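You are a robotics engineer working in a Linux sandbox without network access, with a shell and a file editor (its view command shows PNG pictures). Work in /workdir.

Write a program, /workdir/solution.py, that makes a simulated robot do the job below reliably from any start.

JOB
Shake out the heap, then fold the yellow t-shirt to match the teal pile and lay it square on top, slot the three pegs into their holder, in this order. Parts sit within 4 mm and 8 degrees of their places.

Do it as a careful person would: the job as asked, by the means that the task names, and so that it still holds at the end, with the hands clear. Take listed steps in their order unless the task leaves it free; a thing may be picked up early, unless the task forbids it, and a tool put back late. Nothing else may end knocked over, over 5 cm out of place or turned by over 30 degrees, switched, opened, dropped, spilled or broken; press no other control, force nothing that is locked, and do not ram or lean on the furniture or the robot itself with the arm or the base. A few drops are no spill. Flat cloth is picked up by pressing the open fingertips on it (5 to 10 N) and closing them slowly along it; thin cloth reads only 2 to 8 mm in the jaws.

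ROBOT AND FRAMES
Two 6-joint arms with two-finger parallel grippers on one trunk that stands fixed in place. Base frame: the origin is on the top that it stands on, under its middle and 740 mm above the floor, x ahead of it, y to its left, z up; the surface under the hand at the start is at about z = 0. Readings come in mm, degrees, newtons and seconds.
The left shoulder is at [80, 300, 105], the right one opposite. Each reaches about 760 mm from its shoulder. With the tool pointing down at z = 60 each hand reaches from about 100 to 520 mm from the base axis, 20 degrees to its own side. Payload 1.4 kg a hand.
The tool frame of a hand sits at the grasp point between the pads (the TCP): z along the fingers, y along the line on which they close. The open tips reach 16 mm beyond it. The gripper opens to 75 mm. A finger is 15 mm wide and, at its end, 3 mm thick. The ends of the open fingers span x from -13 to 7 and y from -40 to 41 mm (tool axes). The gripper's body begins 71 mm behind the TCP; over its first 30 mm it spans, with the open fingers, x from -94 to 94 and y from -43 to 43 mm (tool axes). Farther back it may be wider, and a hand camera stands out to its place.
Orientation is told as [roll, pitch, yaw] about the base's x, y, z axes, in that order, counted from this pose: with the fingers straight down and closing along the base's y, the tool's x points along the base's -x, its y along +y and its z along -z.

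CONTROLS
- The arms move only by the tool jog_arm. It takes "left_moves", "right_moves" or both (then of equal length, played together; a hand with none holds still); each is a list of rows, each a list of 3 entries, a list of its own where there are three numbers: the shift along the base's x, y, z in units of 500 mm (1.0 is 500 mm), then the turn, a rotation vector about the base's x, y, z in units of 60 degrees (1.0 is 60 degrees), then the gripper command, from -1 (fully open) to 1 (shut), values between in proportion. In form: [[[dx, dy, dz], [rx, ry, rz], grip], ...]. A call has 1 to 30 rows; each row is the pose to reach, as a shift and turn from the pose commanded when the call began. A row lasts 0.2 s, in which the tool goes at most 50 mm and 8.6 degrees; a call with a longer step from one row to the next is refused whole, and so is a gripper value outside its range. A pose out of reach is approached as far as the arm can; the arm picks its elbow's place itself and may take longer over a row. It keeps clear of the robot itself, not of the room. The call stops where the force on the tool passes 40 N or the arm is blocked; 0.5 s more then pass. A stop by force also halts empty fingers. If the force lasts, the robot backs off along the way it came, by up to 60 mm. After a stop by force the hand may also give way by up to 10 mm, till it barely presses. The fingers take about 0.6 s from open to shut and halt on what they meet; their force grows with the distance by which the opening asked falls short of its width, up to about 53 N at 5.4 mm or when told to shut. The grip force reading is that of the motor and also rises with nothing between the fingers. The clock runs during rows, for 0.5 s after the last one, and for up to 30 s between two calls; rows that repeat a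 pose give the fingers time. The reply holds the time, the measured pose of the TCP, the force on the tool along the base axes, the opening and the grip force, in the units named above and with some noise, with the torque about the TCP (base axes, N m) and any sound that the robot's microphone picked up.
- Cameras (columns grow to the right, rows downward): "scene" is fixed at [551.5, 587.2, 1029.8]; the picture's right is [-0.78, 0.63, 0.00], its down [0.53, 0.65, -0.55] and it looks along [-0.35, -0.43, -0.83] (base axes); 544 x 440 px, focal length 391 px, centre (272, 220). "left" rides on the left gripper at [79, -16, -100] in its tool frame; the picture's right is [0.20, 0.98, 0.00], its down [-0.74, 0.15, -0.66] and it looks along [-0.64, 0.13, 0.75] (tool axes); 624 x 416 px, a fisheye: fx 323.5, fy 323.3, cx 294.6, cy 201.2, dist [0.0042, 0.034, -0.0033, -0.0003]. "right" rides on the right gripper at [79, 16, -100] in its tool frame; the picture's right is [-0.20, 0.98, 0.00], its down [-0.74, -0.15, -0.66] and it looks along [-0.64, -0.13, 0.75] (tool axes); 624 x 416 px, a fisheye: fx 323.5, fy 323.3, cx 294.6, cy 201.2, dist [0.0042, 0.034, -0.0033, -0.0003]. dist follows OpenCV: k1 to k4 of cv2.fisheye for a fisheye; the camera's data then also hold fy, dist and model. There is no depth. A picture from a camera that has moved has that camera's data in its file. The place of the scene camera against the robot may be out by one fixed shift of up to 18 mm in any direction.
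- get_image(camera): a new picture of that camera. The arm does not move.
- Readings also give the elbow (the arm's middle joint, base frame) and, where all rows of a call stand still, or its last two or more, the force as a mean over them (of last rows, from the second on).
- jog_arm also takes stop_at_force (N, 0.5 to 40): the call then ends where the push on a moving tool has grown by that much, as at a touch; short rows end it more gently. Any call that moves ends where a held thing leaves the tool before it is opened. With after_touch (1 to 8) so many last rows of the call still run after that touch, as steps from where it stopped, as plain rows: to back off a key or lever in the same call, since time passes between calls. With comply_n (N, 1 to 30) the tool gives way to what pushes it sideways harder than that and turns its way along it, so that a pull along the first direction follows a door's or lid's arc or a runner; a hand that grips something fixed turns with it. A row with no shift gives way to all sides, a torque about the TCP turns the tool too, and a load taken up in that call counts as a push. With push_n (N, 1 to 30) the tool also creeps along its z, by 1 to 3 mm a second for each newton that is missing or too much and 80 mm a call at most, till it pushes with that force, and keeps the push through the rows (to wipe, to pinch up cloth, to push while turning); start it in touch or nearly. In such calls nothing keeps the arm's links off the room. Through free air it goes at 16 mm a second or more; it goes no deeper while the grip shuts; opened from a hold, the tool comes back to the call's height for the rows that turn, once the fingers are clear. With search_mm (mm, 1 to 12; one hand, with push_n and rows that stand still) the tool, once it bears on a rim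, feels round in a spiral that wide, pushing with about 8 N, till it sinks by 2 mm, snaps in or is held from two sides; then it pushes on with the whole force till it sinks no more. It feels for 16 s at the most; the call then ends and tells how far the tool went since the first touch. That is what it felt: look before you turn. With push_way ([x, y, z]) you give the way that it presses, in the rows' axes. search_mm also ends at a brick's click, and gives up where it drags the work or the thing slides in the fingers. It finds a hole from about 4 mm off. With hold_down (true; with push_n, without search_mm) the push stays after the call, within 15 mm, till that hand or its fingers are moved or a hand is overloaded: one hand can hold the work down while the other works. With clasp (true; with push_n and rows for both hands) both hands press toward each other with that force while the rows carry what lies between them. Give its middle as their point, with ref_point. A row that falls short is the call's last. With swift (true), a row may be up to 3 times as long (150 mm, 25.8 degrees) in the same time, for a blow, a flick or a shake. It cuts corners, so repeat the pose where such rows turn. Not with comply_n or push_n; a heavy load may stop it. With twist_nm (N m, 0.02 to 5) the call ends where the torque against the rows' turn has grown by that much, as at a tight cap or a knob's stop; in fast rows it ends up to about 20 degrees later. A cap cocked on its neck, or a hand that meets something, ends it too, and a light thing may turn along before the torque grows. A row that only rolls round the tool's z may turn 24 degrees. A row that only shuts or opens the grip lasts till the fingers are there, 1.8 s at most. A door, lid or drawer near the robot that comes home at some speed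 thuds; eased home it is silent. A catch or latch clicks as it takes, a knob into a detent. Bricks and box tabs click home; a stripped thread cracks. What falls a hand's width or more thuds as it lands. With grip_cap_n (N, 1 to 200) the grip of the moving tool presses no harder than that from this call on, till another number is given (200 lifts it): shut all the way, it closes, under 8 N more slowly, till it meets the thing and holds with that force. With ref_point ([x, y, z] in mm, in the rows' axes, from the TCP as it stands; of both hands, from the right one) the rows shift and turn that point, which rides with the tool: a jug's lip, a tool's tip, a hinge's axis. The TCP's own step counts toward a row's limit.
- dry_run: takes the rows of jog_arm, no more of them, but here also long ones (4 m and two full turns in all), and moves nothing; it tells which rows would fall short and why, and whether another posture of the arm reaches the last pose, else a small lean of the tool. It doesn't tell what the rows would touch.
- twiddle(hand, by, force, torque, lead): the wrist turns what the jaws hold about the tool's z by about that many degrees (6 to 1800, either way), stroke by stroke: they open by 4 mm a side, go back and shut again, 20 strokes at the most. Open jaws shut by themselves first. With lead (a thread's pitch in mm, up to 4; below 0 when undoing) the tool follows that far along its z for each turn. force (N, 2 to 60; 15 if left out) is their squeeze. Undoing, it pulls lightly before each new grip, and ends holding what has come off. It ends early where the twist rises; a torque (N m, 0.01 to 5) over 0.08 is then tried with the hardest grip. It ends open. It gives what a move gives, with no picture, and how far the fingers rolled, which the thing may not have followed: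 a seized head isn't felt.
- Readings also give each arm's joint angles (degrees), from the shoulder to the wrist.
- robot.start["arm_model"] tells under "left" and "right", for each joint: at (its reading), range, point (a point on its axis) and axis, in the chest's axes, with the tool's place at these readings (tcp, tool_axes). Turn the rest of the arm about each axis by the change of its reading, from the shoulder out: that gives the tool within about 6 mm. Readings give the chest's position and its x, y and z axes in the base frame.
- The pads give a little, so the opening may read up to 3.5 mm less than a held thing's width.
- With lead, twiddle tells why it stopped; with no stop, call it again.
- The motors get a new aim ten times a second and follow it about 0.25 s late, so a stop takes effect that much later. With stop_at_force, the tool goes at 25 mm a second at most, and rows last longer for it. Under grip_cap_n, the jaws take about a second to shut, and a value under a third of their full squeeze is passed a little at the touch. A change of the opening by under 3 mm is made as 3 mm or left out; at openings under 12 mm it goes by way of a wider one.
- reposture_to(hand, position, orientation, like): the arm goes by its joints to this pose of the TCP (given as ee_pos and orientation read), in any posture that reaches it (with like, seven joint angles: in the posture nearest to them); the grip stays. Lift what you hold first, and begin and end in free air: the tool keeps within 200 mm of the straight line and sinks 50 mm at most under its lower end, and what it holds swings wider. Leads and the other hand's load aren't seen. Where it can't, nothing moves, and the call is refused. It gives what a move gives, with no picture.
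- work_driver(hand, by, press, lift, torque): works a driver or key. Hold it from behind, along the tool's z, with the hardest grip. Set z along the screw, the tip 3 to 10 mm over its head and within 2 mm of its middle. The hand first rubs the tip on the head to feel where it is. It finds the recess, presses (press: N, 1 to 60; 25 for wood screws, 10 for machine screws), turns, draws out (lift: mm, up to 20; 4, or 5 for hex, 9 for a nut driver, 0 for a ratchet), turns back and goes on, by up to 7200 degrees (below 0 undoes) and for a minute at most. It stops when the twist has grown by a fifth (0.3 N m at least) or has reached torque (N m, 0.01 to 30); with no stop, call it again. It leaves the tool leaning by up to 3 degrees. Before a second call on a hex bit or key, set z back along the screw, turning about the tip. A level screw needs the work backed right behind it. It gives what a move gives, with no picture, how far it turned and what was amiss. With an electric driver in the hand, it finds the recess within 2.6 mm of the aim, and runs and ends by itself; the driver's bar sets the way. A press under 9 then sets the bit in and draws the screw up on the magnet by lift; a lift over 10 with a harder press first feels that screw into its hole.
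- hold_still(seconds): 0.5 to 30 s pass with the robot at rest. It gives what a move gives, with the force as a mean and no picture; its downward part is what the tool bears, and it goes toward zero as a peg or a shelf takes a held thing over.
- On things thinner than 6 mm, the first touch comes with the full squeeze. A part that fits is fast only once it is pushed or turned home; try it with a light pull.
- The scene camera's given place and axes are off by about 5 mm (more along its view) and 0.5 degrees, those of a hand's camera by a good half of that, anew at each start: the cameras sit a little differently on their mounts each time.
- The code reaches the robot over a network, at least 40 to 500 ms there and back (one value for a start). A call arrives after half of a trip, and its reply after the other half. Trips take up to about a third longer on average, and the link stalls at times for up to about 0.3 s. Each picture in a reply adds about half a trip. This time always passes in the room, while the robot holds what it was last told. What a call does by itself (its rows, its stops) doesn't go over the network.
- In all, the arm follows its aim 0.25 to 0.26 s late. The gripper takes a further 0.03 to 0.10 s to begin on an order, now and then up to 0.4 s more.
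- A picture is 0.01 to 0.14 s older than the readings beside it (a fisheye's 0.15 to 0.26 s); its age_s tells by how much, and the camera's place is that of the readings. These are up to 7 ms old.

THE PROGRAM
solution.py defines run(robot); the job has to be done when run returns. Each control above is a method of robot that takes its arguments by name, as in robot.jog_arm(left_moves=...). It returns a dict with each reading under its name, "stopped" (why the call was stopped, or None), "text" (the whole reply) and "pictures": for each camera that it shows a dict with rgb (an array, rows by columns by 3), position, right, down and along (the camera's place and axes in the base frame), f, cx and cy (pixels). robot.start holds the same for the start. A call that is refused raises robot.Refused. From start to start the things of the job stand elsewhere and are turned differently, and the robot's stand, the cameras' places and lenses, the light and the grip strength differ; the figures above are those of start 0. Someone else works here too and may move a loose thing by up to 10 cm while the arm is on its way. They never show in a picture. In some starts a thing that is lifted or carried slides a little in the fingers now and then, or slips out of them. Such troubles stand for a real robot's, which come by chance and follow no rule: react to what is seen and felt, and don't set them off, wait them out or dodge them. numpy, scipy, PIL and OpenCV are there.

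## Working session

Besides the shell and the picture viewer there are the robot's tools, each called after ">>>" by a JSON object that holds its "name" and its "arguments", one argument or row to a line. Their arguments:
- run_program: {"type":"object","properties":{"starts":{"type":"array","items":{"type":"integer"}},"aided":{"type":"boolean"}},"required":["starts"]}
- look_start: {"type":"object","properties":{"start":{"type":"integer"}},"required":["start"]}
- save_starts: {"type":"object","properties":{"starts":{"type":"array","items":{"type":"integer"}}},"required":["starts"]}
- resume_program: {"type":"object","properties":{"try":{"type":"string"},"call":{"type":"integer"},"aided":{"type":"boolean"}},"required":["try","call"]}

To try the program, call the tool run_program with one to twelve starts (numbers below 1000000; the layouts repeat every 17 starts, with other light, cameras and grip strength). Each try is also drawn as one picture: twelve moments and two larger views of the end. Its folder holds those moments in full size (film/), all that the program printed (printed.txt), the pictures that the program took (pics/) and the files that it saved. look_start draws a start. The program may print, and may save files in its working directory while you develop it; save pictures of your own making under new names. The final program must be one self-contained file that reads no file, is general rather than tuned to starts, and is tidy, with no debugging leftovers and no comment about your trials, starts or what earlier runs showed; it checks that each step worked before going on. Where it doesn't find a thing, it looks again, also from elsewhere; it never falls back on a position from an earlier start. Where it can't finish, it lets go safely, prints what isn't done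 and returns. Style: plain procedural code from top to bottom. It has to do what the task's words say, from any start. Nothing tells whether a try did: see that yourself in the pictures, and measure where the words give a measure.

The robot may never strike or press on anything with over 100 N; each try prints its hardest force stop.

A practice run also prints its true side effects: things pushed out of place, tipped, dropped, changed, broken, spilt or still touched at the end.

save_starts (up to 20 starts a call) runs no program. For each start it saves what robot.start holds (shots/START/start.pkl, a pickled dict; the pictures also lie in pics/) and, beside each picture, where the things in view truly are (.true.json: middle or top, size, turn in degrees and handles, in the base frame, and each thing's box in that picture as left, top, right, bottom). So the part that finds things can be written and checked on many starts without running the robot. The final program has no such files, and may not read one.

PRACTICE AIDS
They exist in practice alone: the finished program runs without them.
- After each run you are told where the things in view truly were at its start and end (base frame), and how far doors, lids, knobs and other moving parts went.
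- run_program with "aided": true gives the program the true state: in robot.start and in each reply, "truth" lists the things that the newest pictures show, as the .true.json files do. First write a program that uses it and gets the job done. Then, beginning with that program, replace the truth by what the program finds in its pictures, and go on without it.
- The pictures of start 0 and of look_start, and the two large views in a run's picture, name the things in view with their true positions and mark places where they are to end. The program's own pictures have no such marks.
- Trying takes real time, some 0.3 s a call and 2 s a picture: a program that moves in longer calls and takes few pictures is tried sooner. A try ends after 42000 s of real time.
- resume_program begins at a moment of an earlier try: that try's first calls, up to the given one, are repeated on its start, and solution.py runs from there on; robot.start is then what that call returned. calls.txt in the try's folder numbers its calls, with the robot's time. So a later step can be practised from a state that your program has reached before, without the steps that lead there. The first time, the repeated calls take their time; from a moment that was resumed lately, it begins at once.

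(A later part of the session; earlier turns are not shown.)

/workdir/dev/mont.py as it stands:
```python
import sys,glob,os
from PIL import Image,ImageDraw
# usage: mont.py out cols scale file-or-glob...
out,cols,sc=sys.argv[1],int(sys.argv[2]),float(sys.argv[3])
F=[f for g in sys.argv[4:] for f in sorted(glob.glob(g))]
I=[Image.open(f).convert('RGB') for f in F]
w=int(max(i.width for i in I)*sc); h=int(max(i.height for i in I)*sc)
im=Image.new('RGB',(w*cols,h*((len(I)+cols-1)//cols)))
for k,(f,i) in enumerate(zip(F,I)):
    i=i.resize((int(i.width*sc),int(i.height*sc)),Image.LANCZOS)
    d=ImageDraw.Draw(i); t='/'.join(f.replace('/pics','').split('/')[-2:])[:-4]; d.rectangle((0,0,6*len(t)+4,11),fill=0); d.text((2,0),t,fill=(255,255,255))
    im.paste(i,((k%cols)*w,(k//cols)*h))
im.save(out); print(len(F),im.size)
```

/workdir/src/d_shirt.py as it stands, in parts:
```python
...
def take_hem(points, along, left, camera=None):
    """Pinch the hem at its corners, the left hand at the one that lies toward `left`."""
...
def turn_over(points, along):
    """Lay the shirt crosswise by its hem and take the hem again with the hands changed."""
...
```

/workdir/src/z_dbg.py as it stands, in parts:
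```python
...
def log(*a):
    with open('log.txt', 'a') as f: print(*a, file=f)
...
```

View /tmp/a.jpg

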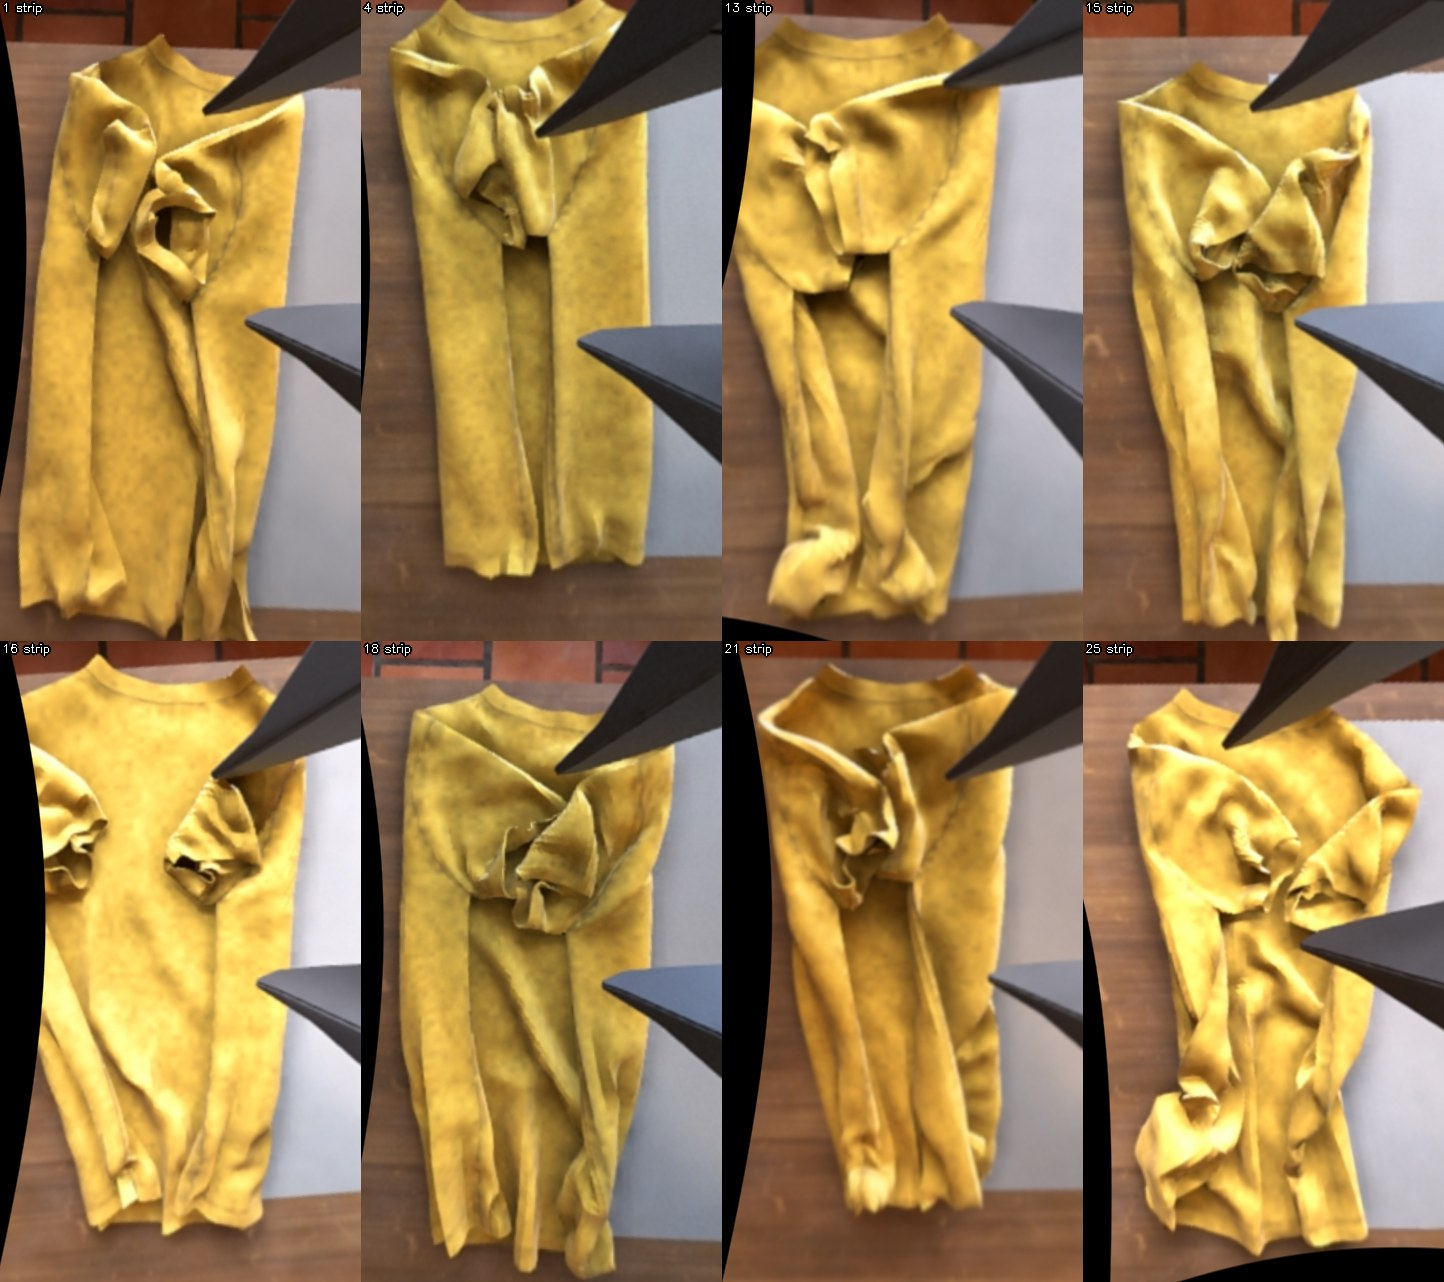

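View /tmp/b.jpg

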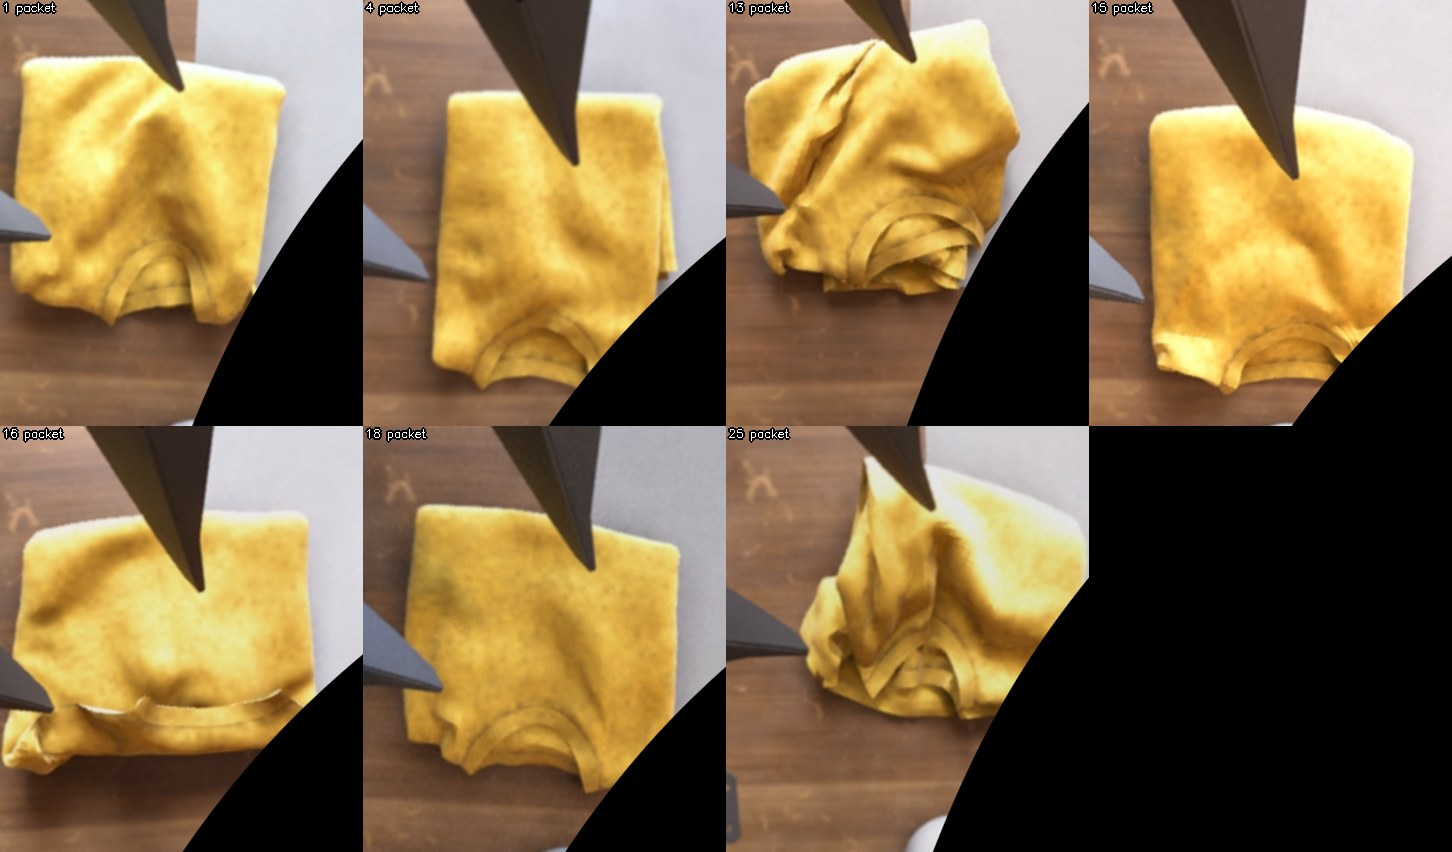

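```bash
cd /workdir; cat > dev/st.sh <<'E'
# st.sh run stage : log lines of a stage
awk -v pat="$2" '/^#/{on=($2 ~ pat)} on||prev{print} {prev=0}' $1/log.txt | grep -v "plan " | sed -e 's/np.float64//g; s/wall [0-9]*//' | cut -c1-${3:-170}
E
sh dev/st.sh runs/014_start4 fold_in_half; for i in 1 4 13 15 16 18 25; do echo == $i; grep -E "half fold|MISS|travel|body|collar" runs/014_start$i/log.txt | sed 's/np.float64//g' | cut -c1-150; done
```

```text
#115 fold_in_half.take.pinch t 122.2   
    left [548.2 163.8  61.8] err [-2.  3.  2.] [-15.1, -15.1, 4.5] F [-0.3, -0.6, 1.9] w 38.6
    right [565.7 -23.9  63.1] err [-0.  3.  3.] [16.2, -27.4, -5.5] F [-3.6, -1.5, 0.2] w 38.6
  refine left [558. 160.] [ -3.7 -33.2]
  refine right [578. -26.] [ 19.7 -15.2]
#118 fold_in_half.take.pinch t 123.5   
    left [546.8 124.9  59.4] err [ 0. -3. -1.] [-15.8, -14.8, 5.0] F [-8.0, 2.2, -2.8] w 38.6
    right [587.6 -43.5  58.5] err [ 2. -1. -1.] [16.7, -27.1, -6.6] F [-7.4, -3.1, -1.6] w 38.6
  refine left [555. 127.] [ 0.3 -0.1]
  refine right [597. -41.] [-1.3  0.9]
#121 fold_in_half.take.pinch t 125.1   
    left [555.7 122.    9.3] err [1. 1. 0.] [-15.4, -15.4, 5.0] F [-3.0, 0.4, 0.5] w 38.6
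    right [595.2 -37.3  18.1] err [-2. -2.  9.] [17.1, -27.0, -6.3] F [2.1, -0.2, 14.1] w 38.6
#124 fold_in_half.take.pinch t 128.1   
    left [559.5 103.3  -1.9] err [ 4. -0. -6.] [-15.8, -16.2, 5.3] F [-2.8, 3.8, 6.9] w 2.7
    right [602.6 -19.1  15.6] err [ 8. -0.  2.] [16.8, -28.4, -6.3] F [-3.9, -2.7, 6.0] w 1.8
MISS ['right']
#126 fold_in_half.take.let_go t 129.3   
    right [603.5 -16.   15.7] err [ 1.  3. -2.] [17.7, -28.5, -6.4] F [-6.0, -3.7, 1.0] w 17.8
#127 fold_in_half.take.let_go t 130.6   
    right [594.5 -48.6  62. ] err [-9. -0. -9.] [18.4, -29.9, -7.2] F [2.6, 1.4, -0.8] w 17.8
#129 fold_in_half.take.pinch t 132.3   
    right [581.  -38.7  59.7] err [-2. -1. -2.] [17.4, -29.4, -8.4] F [5.8, 1.5, 1.6] w 46.7
  refine right [596. -40.] [0.4 3.9]
#131 fold_in_half.take.pinch t 133.8   
    right [597.9 -26.8  21.4] err [ 1.  0. 11.] [18.2, -30.0, -8.6] F [0.9, -0.6, 11.9] w 46.7
#133 fold_in_half.take.pinch t 136.6   
    right [606.4  -4.2  16.5] err [9. 0. 1.] [19.1, -31.9, -9.6] F [3.6, 0.2, 6.5] w 1.9
MISS ['right']
#135 fold_in_half.take.let_go t 137.8   
    right [604.7  -4.3  14.2] err [-2. -0. -5.] [18.6, -31.1, -9.2] F [4.6, 1.2, 2.6] w 17.9
#136 fold_in_half.take.let_go t 139.0   
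    right [598.2 -37.3  62. ] err [-6. -1. -7.] [20.5, -30.6, -10.4] F [4.2, 2.2, -0.8] w 17.9
#138 fold_in_half.take.pinch t 140.2   
    right [580.3 -28.6  62.7] err [-2.  0.  1.] [17.7, -30.9, -8.6] F [1.2, 0.0, -0.9] w 54.9
  refine right [597. -37.] [4.7 9.9]
#140 fold_in_half.take.pinch t 141.6   
    right [606.1 -11.3  17.2] err [4. 2. 6.] [18.7, -32.7, -9.7] F [7.3, 3.1, 2.1] w 54.7
#142 fold_in_half.take.pinch t 144.4   
    right [613.4  16.5   2.4] err [ 7.  1. -8.] [19.7, -34.4, -10.7] F [1.4, -1.1, 5.8] w 2.1
  half fold [-406.03392076  -29.60815837] 53.873986187342226
#143 fold_in_half.carry.go t 149.3   
    left [176.5  85.5  22. ] err [-5.  2. -6.] [-15.7, -10.6, -41.3] F [0.3, 1.6, 1.2] w 2.7
    right [169.5 -22.9  17.4] err [-10.   1. -11.] [19.9, -18.9, -36.7] F [-0.8, -3.8, 8.8] w 1.9
  TRUTH #144 {'centre': [239.0, 16.0, 15.0], 'corners': [[333.0, 99.0, 29.0], [158.0, 99.0, 23.0], [144.0, -52.0, 27.0], [337.0, -77.0, 14.0]], 'top_z': 42.0, 'own_corner
  TRUTH pile [277.0, -469.0, 39.0] 95.0
#147 fold_in_half.let_go t 150.8   
    left [177.   85.1  22.4] err [ 0. -0. -2.] [-15.7, -10.6, -41.3] F [-1.4, 0.9, -0.1] w 18.7
    right [171.9 -18.1  20. ] err [2. 5. 0.] [21.2, -18.7, -37.3] F [0.8, 0.3, 3.0] w 17.8
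#148 fold_in_half.let_go.go t 152.1   
    left [177.8 126.8  78. ] err [0. 0. 1.] [-15.4, -8.5, -42.0] F [-0.2, -0.2, -1.7] w 18.7
    right [167.8 -68.8  69.5] err [-4. -9. -6.] [13.9, -16.2, -38.0] F [-0.1, 0.5, -0.6] w 17.9
  fly [-40, -28, -28, -20, -20]
== 1
  body [267.  41.] -0.6 width 331.0 fill 0.95 length 308.0 span 478.0
  body [170.  27.] -0.7 width 322.0 fill 0.95 length 445.0 span 419.0
  collar -8.0
MISS ['right']
  travel {'left': (146.4949542348565), 'right': (92.9968838343571)} sleeve at 202.0 354.0
  travel {'right': (184.64638063328493), 'left': (64.95148549684498)} sleeve at 208.0 308.0
MISS ['left']
  half fold [-387.19529675   29.78006131] 61.45643195917901
== 4
MISS ['left']
  body [292. -14.] 0.0 width 312.0 fill 0.91 length 290.0 span 418.0
  body [156.  38.] -0.6 width 331.0 fill 0.96 length 440.0 span 408.0
  collar 2.0
  travel {'left': (127.03048692926205), 'right': (112.07381556720264)} sleeve at 206.0 315.0
  travel {'right': (181.6842366280584), 'left': (95.31110471723991)} sleeve at 196.0 352.0
MISS ['right']
MISS ['right']
  half fold [-406.03392076  -29.60815837] 53.873986187342226
== 13
  body [286.  48.] -1.8 width 322.0 fill 0.93 length 297.0 span 468.0
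  body [184.  13.] 2.6 width 319.0 fill 0.98 length 434.0 span 470.0
  collar 3.0
  travel {'left': (166.50345927019345), 'right': (102.2374612060791)} sleeve at 229.0 328.0
  travel {'right': (246.22300734375716), 'left': (140.4255380158889)} sleeve at 236.0 317.0
MISS ['left']
MISS ['left']
  half fold [-359.7216601  -16.8580766] 58.93361587355956
== 15
  body [285.  57.] -0.6 width 329.0 fill 0.95 length 294.0 span 496.0
  body [158.  40.] -0.0 width 326.0 fill 0.97 length 446.0 span 428.0
  collar -2.0
MISS ['right']
  travel {'left': (180.62546591081338), 'right': (107.2381843283606)} sleeve at 215.0 324.0
  travel {'right': (180.00220292754716), 'left': (93.40328599962277)} sleeve at 194.0 272.0
  half fold [-392.91  -12.51] 68.79817908681571
== 16
  body [275.  74.] -6.3 width 327.0 fill 0.96 length 292.0 span 492.0
  body [149.  21.] -1.2 width 322.0 fill 0.91 length 451.0 span 433.0
  collar 4.0
  travel {'right': (167.5692519410399), 'left': (98.65017160494574)} sleeve at 200.0 294.0
MISS ['right']
  travel {'left': (132.07772498770152), 'right': (111.50482066231058)} sleeve at 232.0 317.0
MISS ['left', 'right']
  half fold [-389.60235234    8.34004927] 84.34634572608499
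MISS ['left', 'right']
MISS ['right']
== 18
  body [278.  34.] -0.0 width 338.0 fill 0.93 length 290.0 span 488.0
  body [156.  23.] -0.0 width 318.0 fill 0.92 length 446.0 span 446.0
  collar 48.0
MISS ['right']
  travel {'left': (203.37995789768758), 'right': (89.09182775103562)} sleeve at 230.0 324.0
  travel {'right': (180.30567789472906), 'left': (57.289762279814624)} sleeve at 206.0 274.0
MISS ['right']
MISS ['right']
  half fold [-391.   -4.] 65.17052875066805
== 25
  body [304.  67.] -0.0 width 328.0 fill 0.95 length 292.0 span 486.0
  body [178.  53.] -0.0 width 332.0 fill 0.95 length 462.0 span 430.0
  collar 9.0
MISS ['right']
  travel {'left': (192.07734720770753), 'right': (98.33910150275057)} sleeve at 222.0 337.0
  travel {'right': (106.99418768019751), 'left': (81.38162394150532)} sleeve at 196.0 279.0
MISS ['left']
MISS ['left']
  half fold [-360.08    2.  ] 55.1768652913375
MISS ['right']
MISS ['right']
```

```bash
cd /workdir; cat > dev/pin.py <<'E'
import re,sys,numpy as np
# table of pinches: stage, hand, place, z at close, width
for d in sys.argv[1:]:
    L=open(d+'/log.txt').read().split('\n'); out=[]; ref={}
    for i,l in enumerate(L):
        m=re.match(r'\s+refine (\w+) \[(.*?)\] \[(.*?)\]',l)
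        if m: ref.setdefault(m[1],np.zeros(2)); ref[m[1]]+=np.array(m[3].split(),float)
        m=re.match(r'#(\d+) (\S*pinch\S*|turn_over.take_hem.take) ',l)
        if not m: continue
        for k in (1,2):
            n=re.match(r'\s+(left|right) \[(.*?)\] err .*?\] \[(.*?)\] F \[(.*?)\] w (\S+)',L[i+k]) if not L[i+1].startswith('#') else None
            if n and float(n[5])<12:
                p=np.array(n[2].split(),float); r=ref.pop(n[1],np.zeros(2))
                out.append('%s%s(%.0f,%.0f)z%.0f w%s r%.0f,%.0f'%(m[2].split('.')[0].replace('fold_','').replace('take_','')[:4],n[1][0].upper(),*p,n[5],*r))
    print(d.split('start')[1],' | '.join(out))
E
python3 dev/pin.py runs/014_start{1,4,8,13,15,16,18,21,25,2,3,5}
```

```text
1 heapL(288,249)z1 w2.3 r0,-2 | heapR(417,89)z4 w1.7 r6,-1 | hemL(295,177)z2 w2.9 r-1,-2 | hemR(285,-84)z1 w2.3 r-0,2 | sideL(531,223)z2 w1.7 r3,20 | sideR(193,168)z9 w0.0 r-10,0 | sideR(202,202)z10 w2.3 r19,36 | sideR(459,-157)z3 w2.3 r-12,8 | sideL(173,-96)z6 w2.6 r-5,3 | in_hL(571,87)z6 w2.0 r0,14 | in_hR(549,-33)z4 w2.6 r-17,4 | in_hL(560,84)z7 w4.1 r-8,3 | stacL(166,119)z6 w4.6 r-7,14 | stacR(170,-7)z4 w5.5 r-10,-5
4 heapL(311,259)z12 w0.0 r-3,4 | heapR(360,144)z14 w4.3 r4,43 | heapL(307,252)z1 w2.2 r-2,1 | hemL(308,96)z0 w1.6 r6,-14 | hemR(346,-176)z1 w2.2 r11,-31 | sideL(456,167)z3 w3.8 r-16,-54 | sideR(184,165)z14 w1.9 r2,-22 | sideR(510,-168)z4 w2.9 r6,-24 | sideL(177,-123)z5 w2.6 r8,-21 | in_hL(560,103)z-2 w2.7 r-3,-33 | in_hR(603,-19)z16 w1.8 r18,-14 | in_hR(606,-4)z16 w1.9 r0,4 | in_hR(613,16)z2 w2.1 r5,10 | stacL(117,76)z11 w6.6 r-4,-18 | stacR(113,-14)z6 w6.1 r13,-10
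8 heapL(307,248)z2 w3.2 r1,-8 | heapR(424,135)z7 w3.6 r-17,7 | hemL(312,99)z4 w4.3 r-0,-44 | hemR(363,-144)z2 w2.5 r5,-22 | sideR(491,-190)z6 w1.8 r1,-23 | sideL(180,-101)z19 w0.0 r1,-49 | sideL(189,-159)z26 w0.0 r7,-26 | sideL(200,-164)z30 w1.8 r13,-20
13 heapL(283,241)z1 w3.1 r5,-3 | heapR(411,115)z11 w2.0 r3,21 | hemL(318,191)z3 w3.7 r-3,4 | hemR(286,-54)z0 w2.7 r-14,17 | sideL(494,232)z0 w3.7 r-6,-4 | sideR(232,190)z20 w2.0 r5,32 | sideR(513,-190)z3 w3.1 r6,2 | sideL(228,-152)z7 w2.4 r-10,-4 | in_hL(548,117)z6 w2.0 r6,-6 | in_hR(592,4)z18 w2.4 r13,22 | in_hL(566,93)z7 w1.9 r25,-19 | in_hL(540,102)z8 w4.8 r-25,18 | stacL(204,105)z4 w5.3 r-11,10 | stacR(203,23)z14 w7.5 r2,14
15 heapL(290,249)z-1 w2.5 r-2,-6 | heapR(415,99)z5 w2.1 r6,-4 | hemL(323,179)z3 w3.2 r13,-20 | hemR(312,-81)z2 w3.1 r5,-12 | sideL(469,221)z1 w2.2 r-9,-12 | sideR(203,174)z13 w0.0 r6,-13 | sideR(211,186)z12 w1.6 r7,13 | sideR(416,-152)z1 w2.3 r-8,-18 | sideL(184,-110)z4 w2.9 r6,-11 | in_hL(534,104)z6 w2.9 r2,-18 | in_hR(540,-28)z4 w2.3 r-7,-13 | stacL(120,79)z10 w5.2 r10,-1 | stacR(127,-46)z6 w4.4 r7,-12
16 heapL(299,243)z4 w2.7 r8,4 | heapR(418,105)z10 w1.6 r-8,7 | hemL(320,206)z2 w1.9 r20,-2 | hemR(292,-47)z2 w3.0 r19,10 | sideR(440,-164)z1 w2.2 r2,0 | sideL(170,-126)z11 w2.4 r15,-5 | sideL(472,224)z0 w1.9 r5,-4 | sideR(221,210)z21 w0.0 r45,36 | sideR(217,221)z20 w1.4 r-2,16 | in_hL(561,132)z6 w1.9 r14,0 | in_hR(555,-48)z4 w1.9 r20,6 | in_hL(556,122)z7 w2.7 r-2,-7 | in_hR(555,-41)z5 w2.4 r2,5 | stacL(148,141)z35 w1.6 r36,-8 | stacR(177,-46)z27 w0.0 r20,-1 | stacL(124,126)z11 w4.1 r-23,-2 | stacR(127,-28)z5 w3.0 r-41,-0 | stacR(120,-11)z6 w2.7 r-10,14
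18 heapL(301,251)z1 w5.0 r-4,-1 | heapR(419,95)z4 w2.1 r3,6 | hemL(311,171)z1 w2.5 r18,3 | hemR(312,-91)z0 w2.3 r17,3 | sideL(484,235)z1 w2.5 r7,3 | sideR(196,164)z11 w0.0 r19,2 | sideR(206,180)z11 w2.1 r9,18 | sideR(435,-155)z2 w2.1 r9,7 | sideL(177,-95)z6 w2.5 r25,3 | in_hL(552,104)z6 w2.5 r7,4 | in_hR(547,-46)z3 w1.9 r10,4 | in_hR(542,-33)z3 w1.7 r-2,2 | in_hR(522,-16)z4 w3.4 r-12,3 | stacL(152,106)z10 w7.6 r12,4 | stacR(144,-37)z12 w3.8 r24,-1
21 heapL(287,245)z1 w2.2 r0,-10 | heapR(392,132)z12 w2.9 r3,33 | hemL(339,132)z1 w2.4 r16,3 | hemR(350,-126)z5 w4.2 r13,16 | sideR(529,-173)z4 w2.7 r18,2 | sideL(198,-123)z4 w3.8 r21,7 | sideL(479,198)z0 w2.2 r-2,-5 | sideR(212,178)z25 w1.7 r32,28
25 heapL(300,247)z1 w3.2 r-2,-5 | heapR(410,104)z5 w2.3 r-21,-6 | hemL(320,184)z3 w2.3 r-2,-20 | hemR(304,-84)z0 w1.8 r-19,-23 | sideL(505,226)z3 w2.1 r-9,-29 | sideR(273,180)z11 w0.0 r12,-18 | sideR(268,182)z10 w3.5 r3,5 | sideR(440,-139)z1 w3.0 r-14,-15 | sideL(253,-128)z9 w2.8 r8,-48 | in_hL(586,86)z16 w0.0 r-0,-42 | in_hR(524,-46)z4 w2.5 r-27,-28 | in_hL(577,54)z19 w1.6 r-1,-7 | in_hL(567,49)z18 w1.2 r-3,1 | stacL(190,73)z1 w4.6 r-13,-18 | stacR(190,-71)z4 w3.0 r-20,-22 | stacR(185,-55)z7 w3.0 r-8,10 | stacR(177,-31)z7 w4.6 r-10,18
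2 heapL(303,257)z5 w2.6 r-3,0 | heapR(428,140)z13 w2.2 r-18,14 | turnL(296,174)z4 w2.1 r-14,-16 | turnR(325,-94)z4 w2.5 r-4,-13 | turnL(496,-90)z11 w0.0 r-2,-74 | turnR(214,-18)z7 w2.5 r-13,-5 | turnL(495,-81)z11 w0.0 r-1,3 | turnL(491,-80)z11 w0.0 r1,0
3 heapL(296,258)z5 w2.2 r1,7 | heapR(422,136)z14 w2.2 r-15,19 | turnL(299,136)z-2 w1.8 r15,9 | turnR(303,-132)z5 w2.2 r24,11
5 heapL(303,260)z4 w2.5 r-4,-1 | heapR(420,130)z10 w2.2 r-12,11 | turnL(295,168)z6 w2.2 r-11,9 | turnR(317,-98)z2 w2.2 r-1,11 | turnL(502,-72)z18 w0.0 r-6,-41 | turnR(219,4)z4 w2.2 r-4,12 | turnL(484,-63)z18 w0.0 r-3,6 | turnL(476,-66)z19 w1.8 r-4,-1 | sideR(475,-179)z1 w2.5 r-7,22 | sideL(179,-132)z12 w2.2 r-20,-8 | sideL(461,244)z0 w2.5 r-4,-1 | sideR(187,209)z16 w0.0 r11,39 | sideR(190,192)z17 w0.0 r-9,-12
```

```bash
cd /workdir; python3 dev/mont.py /tmp/a.jpg 4 0.6 runs/014_start1/v0{59,62,64,69,71,73,77,81}*right.jpg 'runs/014_start8/v0[6-9]*left.jpg'; sh dev/st.sh runs/014_start8 fold_side | grep -v right | head -50
```

```text
21 (1496, 1494)
#59 fold_side.take.pinch t 67.0   
    left [ 203.4 -103.9   60.4] err [ 8. -5.  4.] [0.7, 20.4, 16.0] F [-1.4, 2.7, 1.0] w 34.9
  refine left [ 180. -106.] [  3.7 -47. ]
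#62 fold_side.take.pinch t 68.0   ['left hand out of reach, approached as far as the arm can: row 1 (row 1: joint 4 at its end (1 is at the shoulder); short by 32.0 mm an
    left [ 208.  -126.1   54.2] err [ 9. 20. -2.] [-1.1, 19.8, 15.8] F [-3.8, 7.6, -2.2] w 34.9
  refine left [ 183. -153.] [-2.5 -1.8]
#65 fold_side.take.pinch t 69.2   ['left hand out of reach, approached as far as the arm can: row 2 (row 2: joint 4 at its end (1 is at the shoulder); short by 22.0 mm an
    left [ 196.8 -137.1   39.2] err [10. 12. 34.] [0.6, 20.3, 16.5] F [-1.8, 2.1, -0.9] w 34.9
#68 fold_side.take.pinch t 71.9   
    left [ 179.7 -101.3   18.6] err [-12.  19. -19.] [7.1, 21.7, 19.3] F [2.2, -3.6, 0.7] w 0.0
MISS ['left']
#70 fold_side.take.let_go t 73.2   
    left [ 179.3 -101.1   18.8] err [-0.  0. -1.] [6.9, 21.7, 18.9] F [2.0, -3.6, -1.3] w 15.8
#71 fold_side.take.let_go t 74.4   
    left [ 180.4 -133.7   72.8] err [ 2. -0. -1.] [-0.8, 26.5, 18.9] F [3.4, -6.1, 0.7] w 15.8
  fly [117, 129, 126, 137, 137]
#73 fold_side.take.pinch t 76.5   ["left hand out of reach, approached as far as the arm can: row 7 (row 7: the arm would meet the robot's body; short by 7.0 mm and 2.0 d
    left [ 150.1 -122.7   65.3] err [-2.  1.  9.] [4.4, -41.3, -56.9] F [0.5, -0.7, 1.3] w 42.8
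  refine left [ 181. -154.] [ 19.4 -52. ]
#75 fold_side.take.pinch t 77.8   
    left [ 171.6 -176.    58. ] err [ 0. -0.  2.] [4.9, -42.8, -55.4] F [-0.7, 4.3, -0.6] w 42.8
  refine left [ 200. -206.] [-11.9  26. ]
#77 fold_side.take.pinch t 78.8   
    left [ 160.9 -148.2   53.2] err [ 1.  2. -3.] [5.6, -41.9, -56.2] F [1.6, -3.2, 0.5] w 42.8
#78 fold_side.take.pinch t 80.2  stopped in row 3 (left hand): the force on the tool passed its limit at 44 N (the readings are from after the stop); the commanded pose i
    left [ 171.5 -162.1   27.2] err [-1.  2. 22.] [6.5, -42.9, -57.2] F [-1.9, 5.6, 6.1] w 42.8
#80 fold_side.take.pinch t 82.9   
    left [ 189.2 -159.3   26.2] err [  1. -10.   0.] [4.8, -45.0, -55.7] F [-1.9, -1.5, 6.6] w 0.0
MISS ['left']
#82 fold_side.take.let_go t 84.2   
    left [ 192.7 -158.7   27.3] err [4. 1. 1.] [5.3, -45.4, -55.5] F [-1.7, 0.0, 4.6] w 15.8
#83 fold_side.take.let_go t 85.4   
    left [ 188.9 -181.4   71.6] err [ -3.  10. -11.] [4.1, -54.5, -59.5] F [0.0, -2.1, 0.3] w 15.8
  fly [-40, -28, -28, -20, -20]
#85 fold_side.take.pinch t 86.7   
    left [ 152.1 -137.6   61.5] err [-3.  0.  3.] [13.1, -49.8, -71.0] F [-0.3, -2.5, 0.5] w 51.1
  refine left [ 188. -180.] [ 32.  -60.3]
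#87 fold_side.take.pinch t 87.9   
    left [ 186.6 -198.8   58.5] err [-0. -1. -0.] [14.1, -50.1, -71.5] F [-0.2, 4.2, -1.0] w 51.1
  refine left [ 220. -241.] [-19.3  40.2]
#89 fold_side.take.pinch t 89.0   
    left [ 168.  -157.4   57. ] err [ 1.  0. -2.] [14.2, -48.6, -71.8] F [1.4, -2.6, -0.2] w 51.1
#90 fold_side.take.pinch t 90.3  stopped in row 3 (left hand): the force on the tool passed its limit at 55 N (the readings are from after the stop); the commanded pose i
    left [ 177.2 -169.7   33.4] err [-3.  5. 25.] [14.3, -49.3, -72.4] F [-1.3, 7.7, 7.5] w 50.8
#92 fold_side.take.pinch t 93.0   
    left [ 199.6 -163.8   30.3] err [ 0. -7.  1.] [13.6, -51.0, -71.8] F [-1.6, -0.1, 5.3] w 1.8
#93 fold_side.carry.go t 96.5   
    left [ 201.9 -101.1   12.6] err [ 1.  2. -2.] [-26.2, 1.9, -2.8] F [2.9, -1.1, 7.7] w 0.0
STOPPED the cloth slipped from the fingers
  TRUTH #94 {'centre': [399.0, 30.0, 5.0], 'corners': [[533.0, 232.0, 2.0], [177.0, 179.0, 10.0], [177.0, -101.0, 5.0], [550.0, -133.0, 16.0]], 'top_z': 29.0, 'own_corner
```

View /tmp/a.jpg

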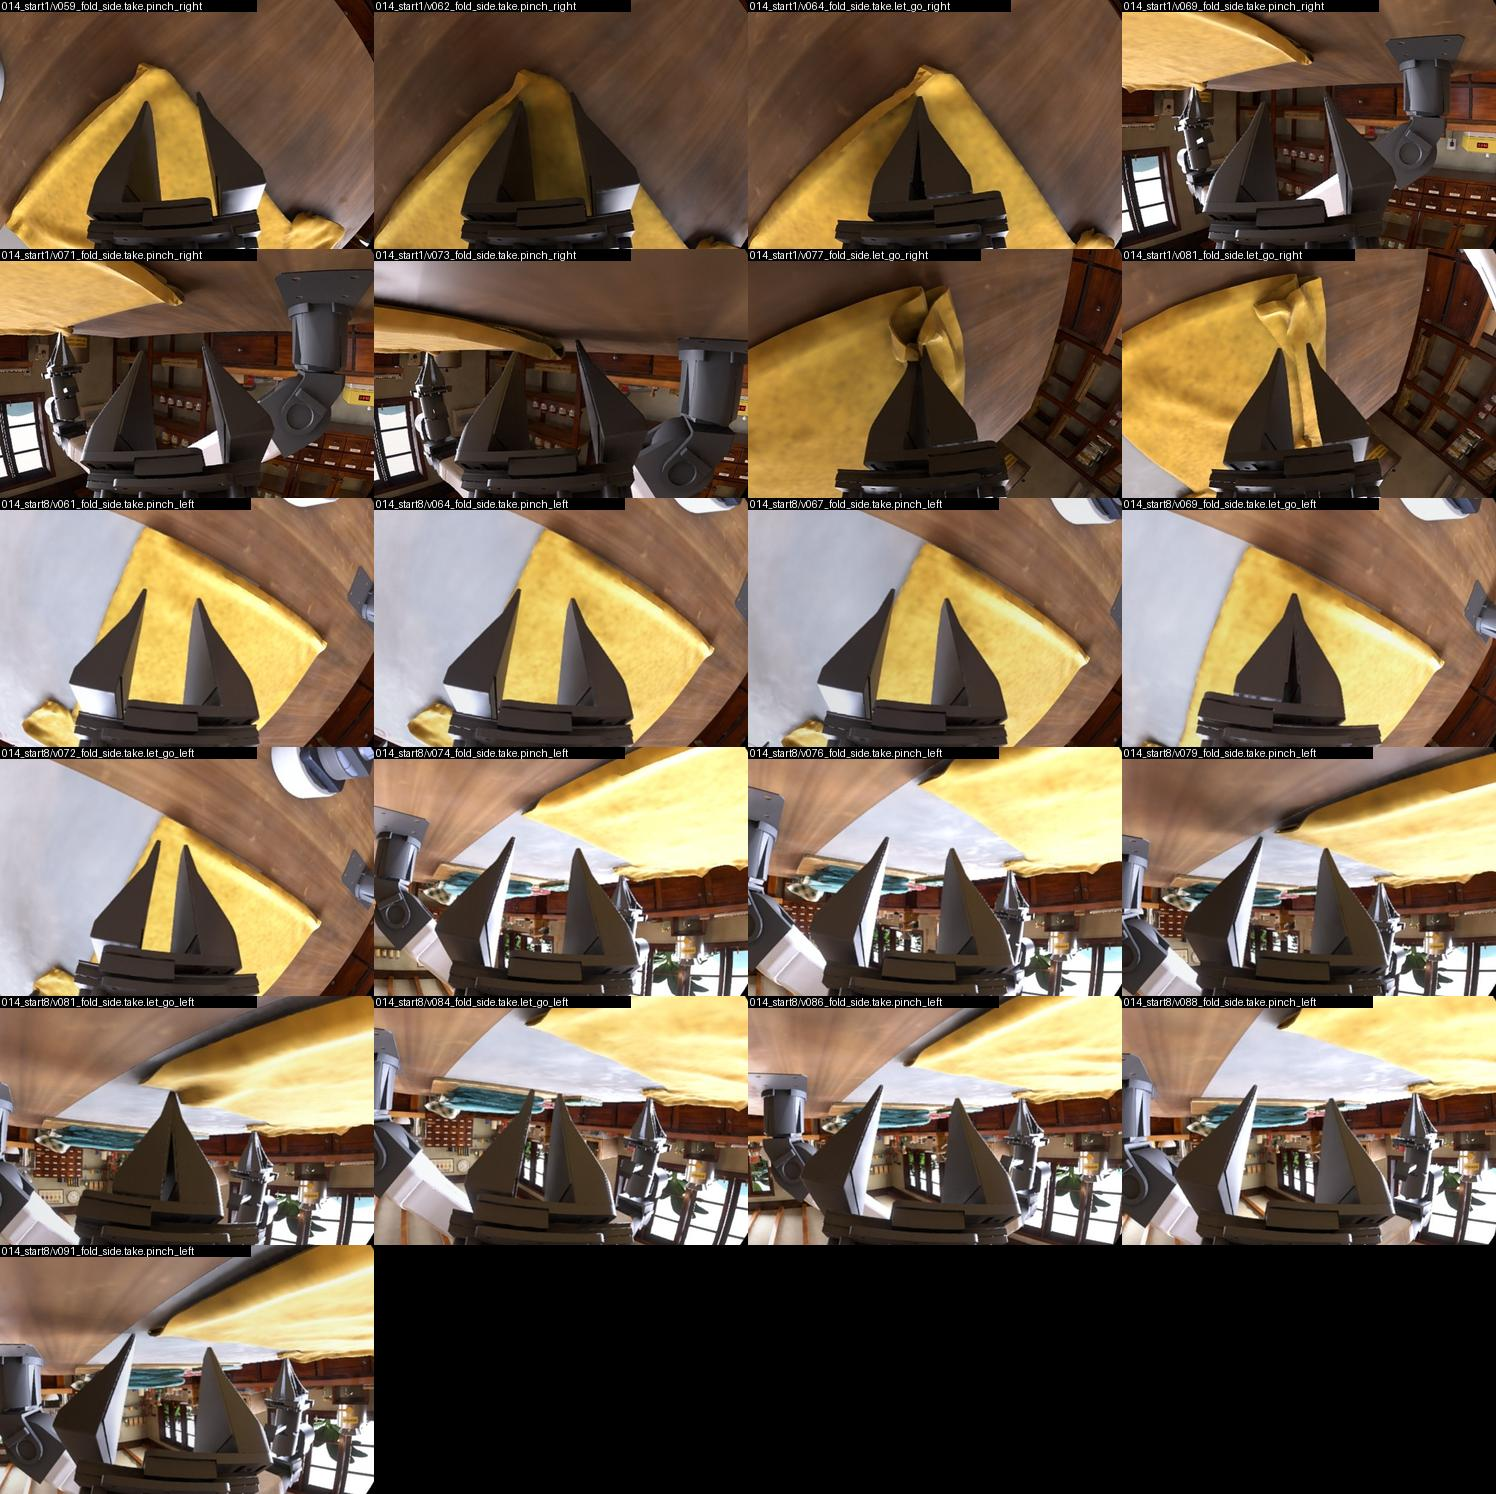

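```bash
cd /workdir; for i in 4 15 18; do grep -E "TRUTH #" runs/014_start$i/log.txt | sed -n '6,9p' | sed -e "s/\.0//g; s/'//g" | cut -c1-270; done; python3 dev/mont.py /tmp/a.jpg 4 0.6 'runs/014_start4/v1{2,3,4,5}*fold_in_half*' runs/014_start4/v12[0-3]*half*.jpg runs/014_start4/v14[4-9]*half*.jpg runs/014_start4/v150*half*.jpg  runs/014_start15/*half*.jpg
```

```text
  TRUTH #91 {centre: [386, -23, 6], corners: [[577, 79, 9], [160, 79, 9], [162, -146, 2], [527, -190, 3]], top_z: 33, own_corners: [[162, -146, 2], [168, 21, 24], [467, 48, 28], [513, -148, 14]], lies_open: 0.71, neck: [579, 1, 2]}
  TRUTH #110 {centre: [392, 19, 8], corners: [[574, 106, 9], [164, 85, 9], [172, -71, 6], [589, -48, 7]], top_z: 33, own_corners: [[169, -9, 13], [170, 25, 24], [465, 73, 28], [528, 46, 16]], lies_open: 0.49, neck: [584, 28, 2]}
  TRUTH #144 {centre: [239, 16, 15], corners: [[333, 99, 29], [158, 99, 23], [144, -52, 27], [337, -77, 14]], top_z: 42, own_corners: [[183, -17, 6], [176, 11, 8], [218, 90, 1], [213, 66, 5]], lies_open: 0.25, neck: [185, 13, 25]}
  TRUTH #152 {centre: [232, 5, 14], corners: [[326, 91, 29], [116, 99, 21], [95, -64, 16], [336, -84, 13]], top_z: 38, own_corners: [[179, -31, 9], [171, -4, 10], [212, 77, 1], [206, 54, 5]], lies_open: 0.3, neck: [99, 13, 2]}
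  TRUTH #84 {centre: [369, 6, 8], corners: [[536, 140, 8], [146, 78, 2], [143, -121, 3], [522, -124, 8]], top_z: 33, own_corners: [[143, -121, 3], [153, 51, 30], [472, 26, 15], [440, -113, 1]], lies_open: 0.66, neck: [562, 35, 2]}
  TRUTH #100 {centre: [362, 35, 10], corners: [[536, 135, 16], [149, 88, 3], [149, -26, 5], [564, -31, 3]], top_z: 41, own_corners: [[135, 11, 24], [152, 65, 22], [462, 26, 14], [419, 2, 26]], lies_open: 0.44, neck: [552, 22, 3]}
  TRUTH #113 {centre: [209, 23, 16], corners: [[292, 119, 26], [132, 121, 16], [109, -65, 15], [283, -76, 16]], top_z: 51, own_corners: [[127, 23, 7], [143, 70, 6], [174, 17, 22], [247, -63, 3]], lies_open: 0.26, neck: [108, 20, 27]}
  TRUTH #121 {centre: [210, 22, 16], corners: [[294, 119, 26], [99, 108, 19], [106, -77, 7], [285, -79, 23]], top_z: 39, own_corners: [[127, 22, 8], [144, 70, 13], [174, 16, 22], [250, -63, 4]], lies_open: 0.29, neck: [91, 5, 2]}
  TRUTH #81 {centre: [382, 13, 7], corners: [[565, 139, 4], [163, 100, 15], [155, -100, 14], [523, -134, 10]], top_z: 31, own_corners: [[159, -100, 5], [175, 65, 13], [490, 21, 8], [447, -128, 1]], lies_open: 0.71, neck: [571, 31, 2]}
  TRUTH #100 {centre: [376, 38, 9], corners: [[163, 100, 15], [159, -29, 22], [545, -62, 7], [563, 133, 4]], top_z: 35, own_corners: [[155, -18, 19], [176, 66, 12], [482, 17, 7], [436, 5, 20]], lies_open: 0.51, neck: [566, 24, 2]}
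  TRUTH #131 {centre: [224, 34, 17], corners: [[322, 129, 33], [135, 115, 16], [127, -36, 16], [300, -69, 16]], top_z: 43, own_corners: [[119, -27, 13], [147, 78, 14], [213, 34, 13], [245, -43, 16]], lies_open: 0.27, neck: [125, 38, 2]}
  TRUTH #139 {centre: [225, 34, 16], corners: [[139, 138, 16], [127, -66, 17], [303, -68, 14], [323, 130, 30]], top_z: 40, own_corners: [[119, -28, 6], [147, 79, 14], [213, 33, 12], [247, -42, 16]], lies_open: 0.29, neck: [121, 36, 2]}
17 (1496, 1320)
```

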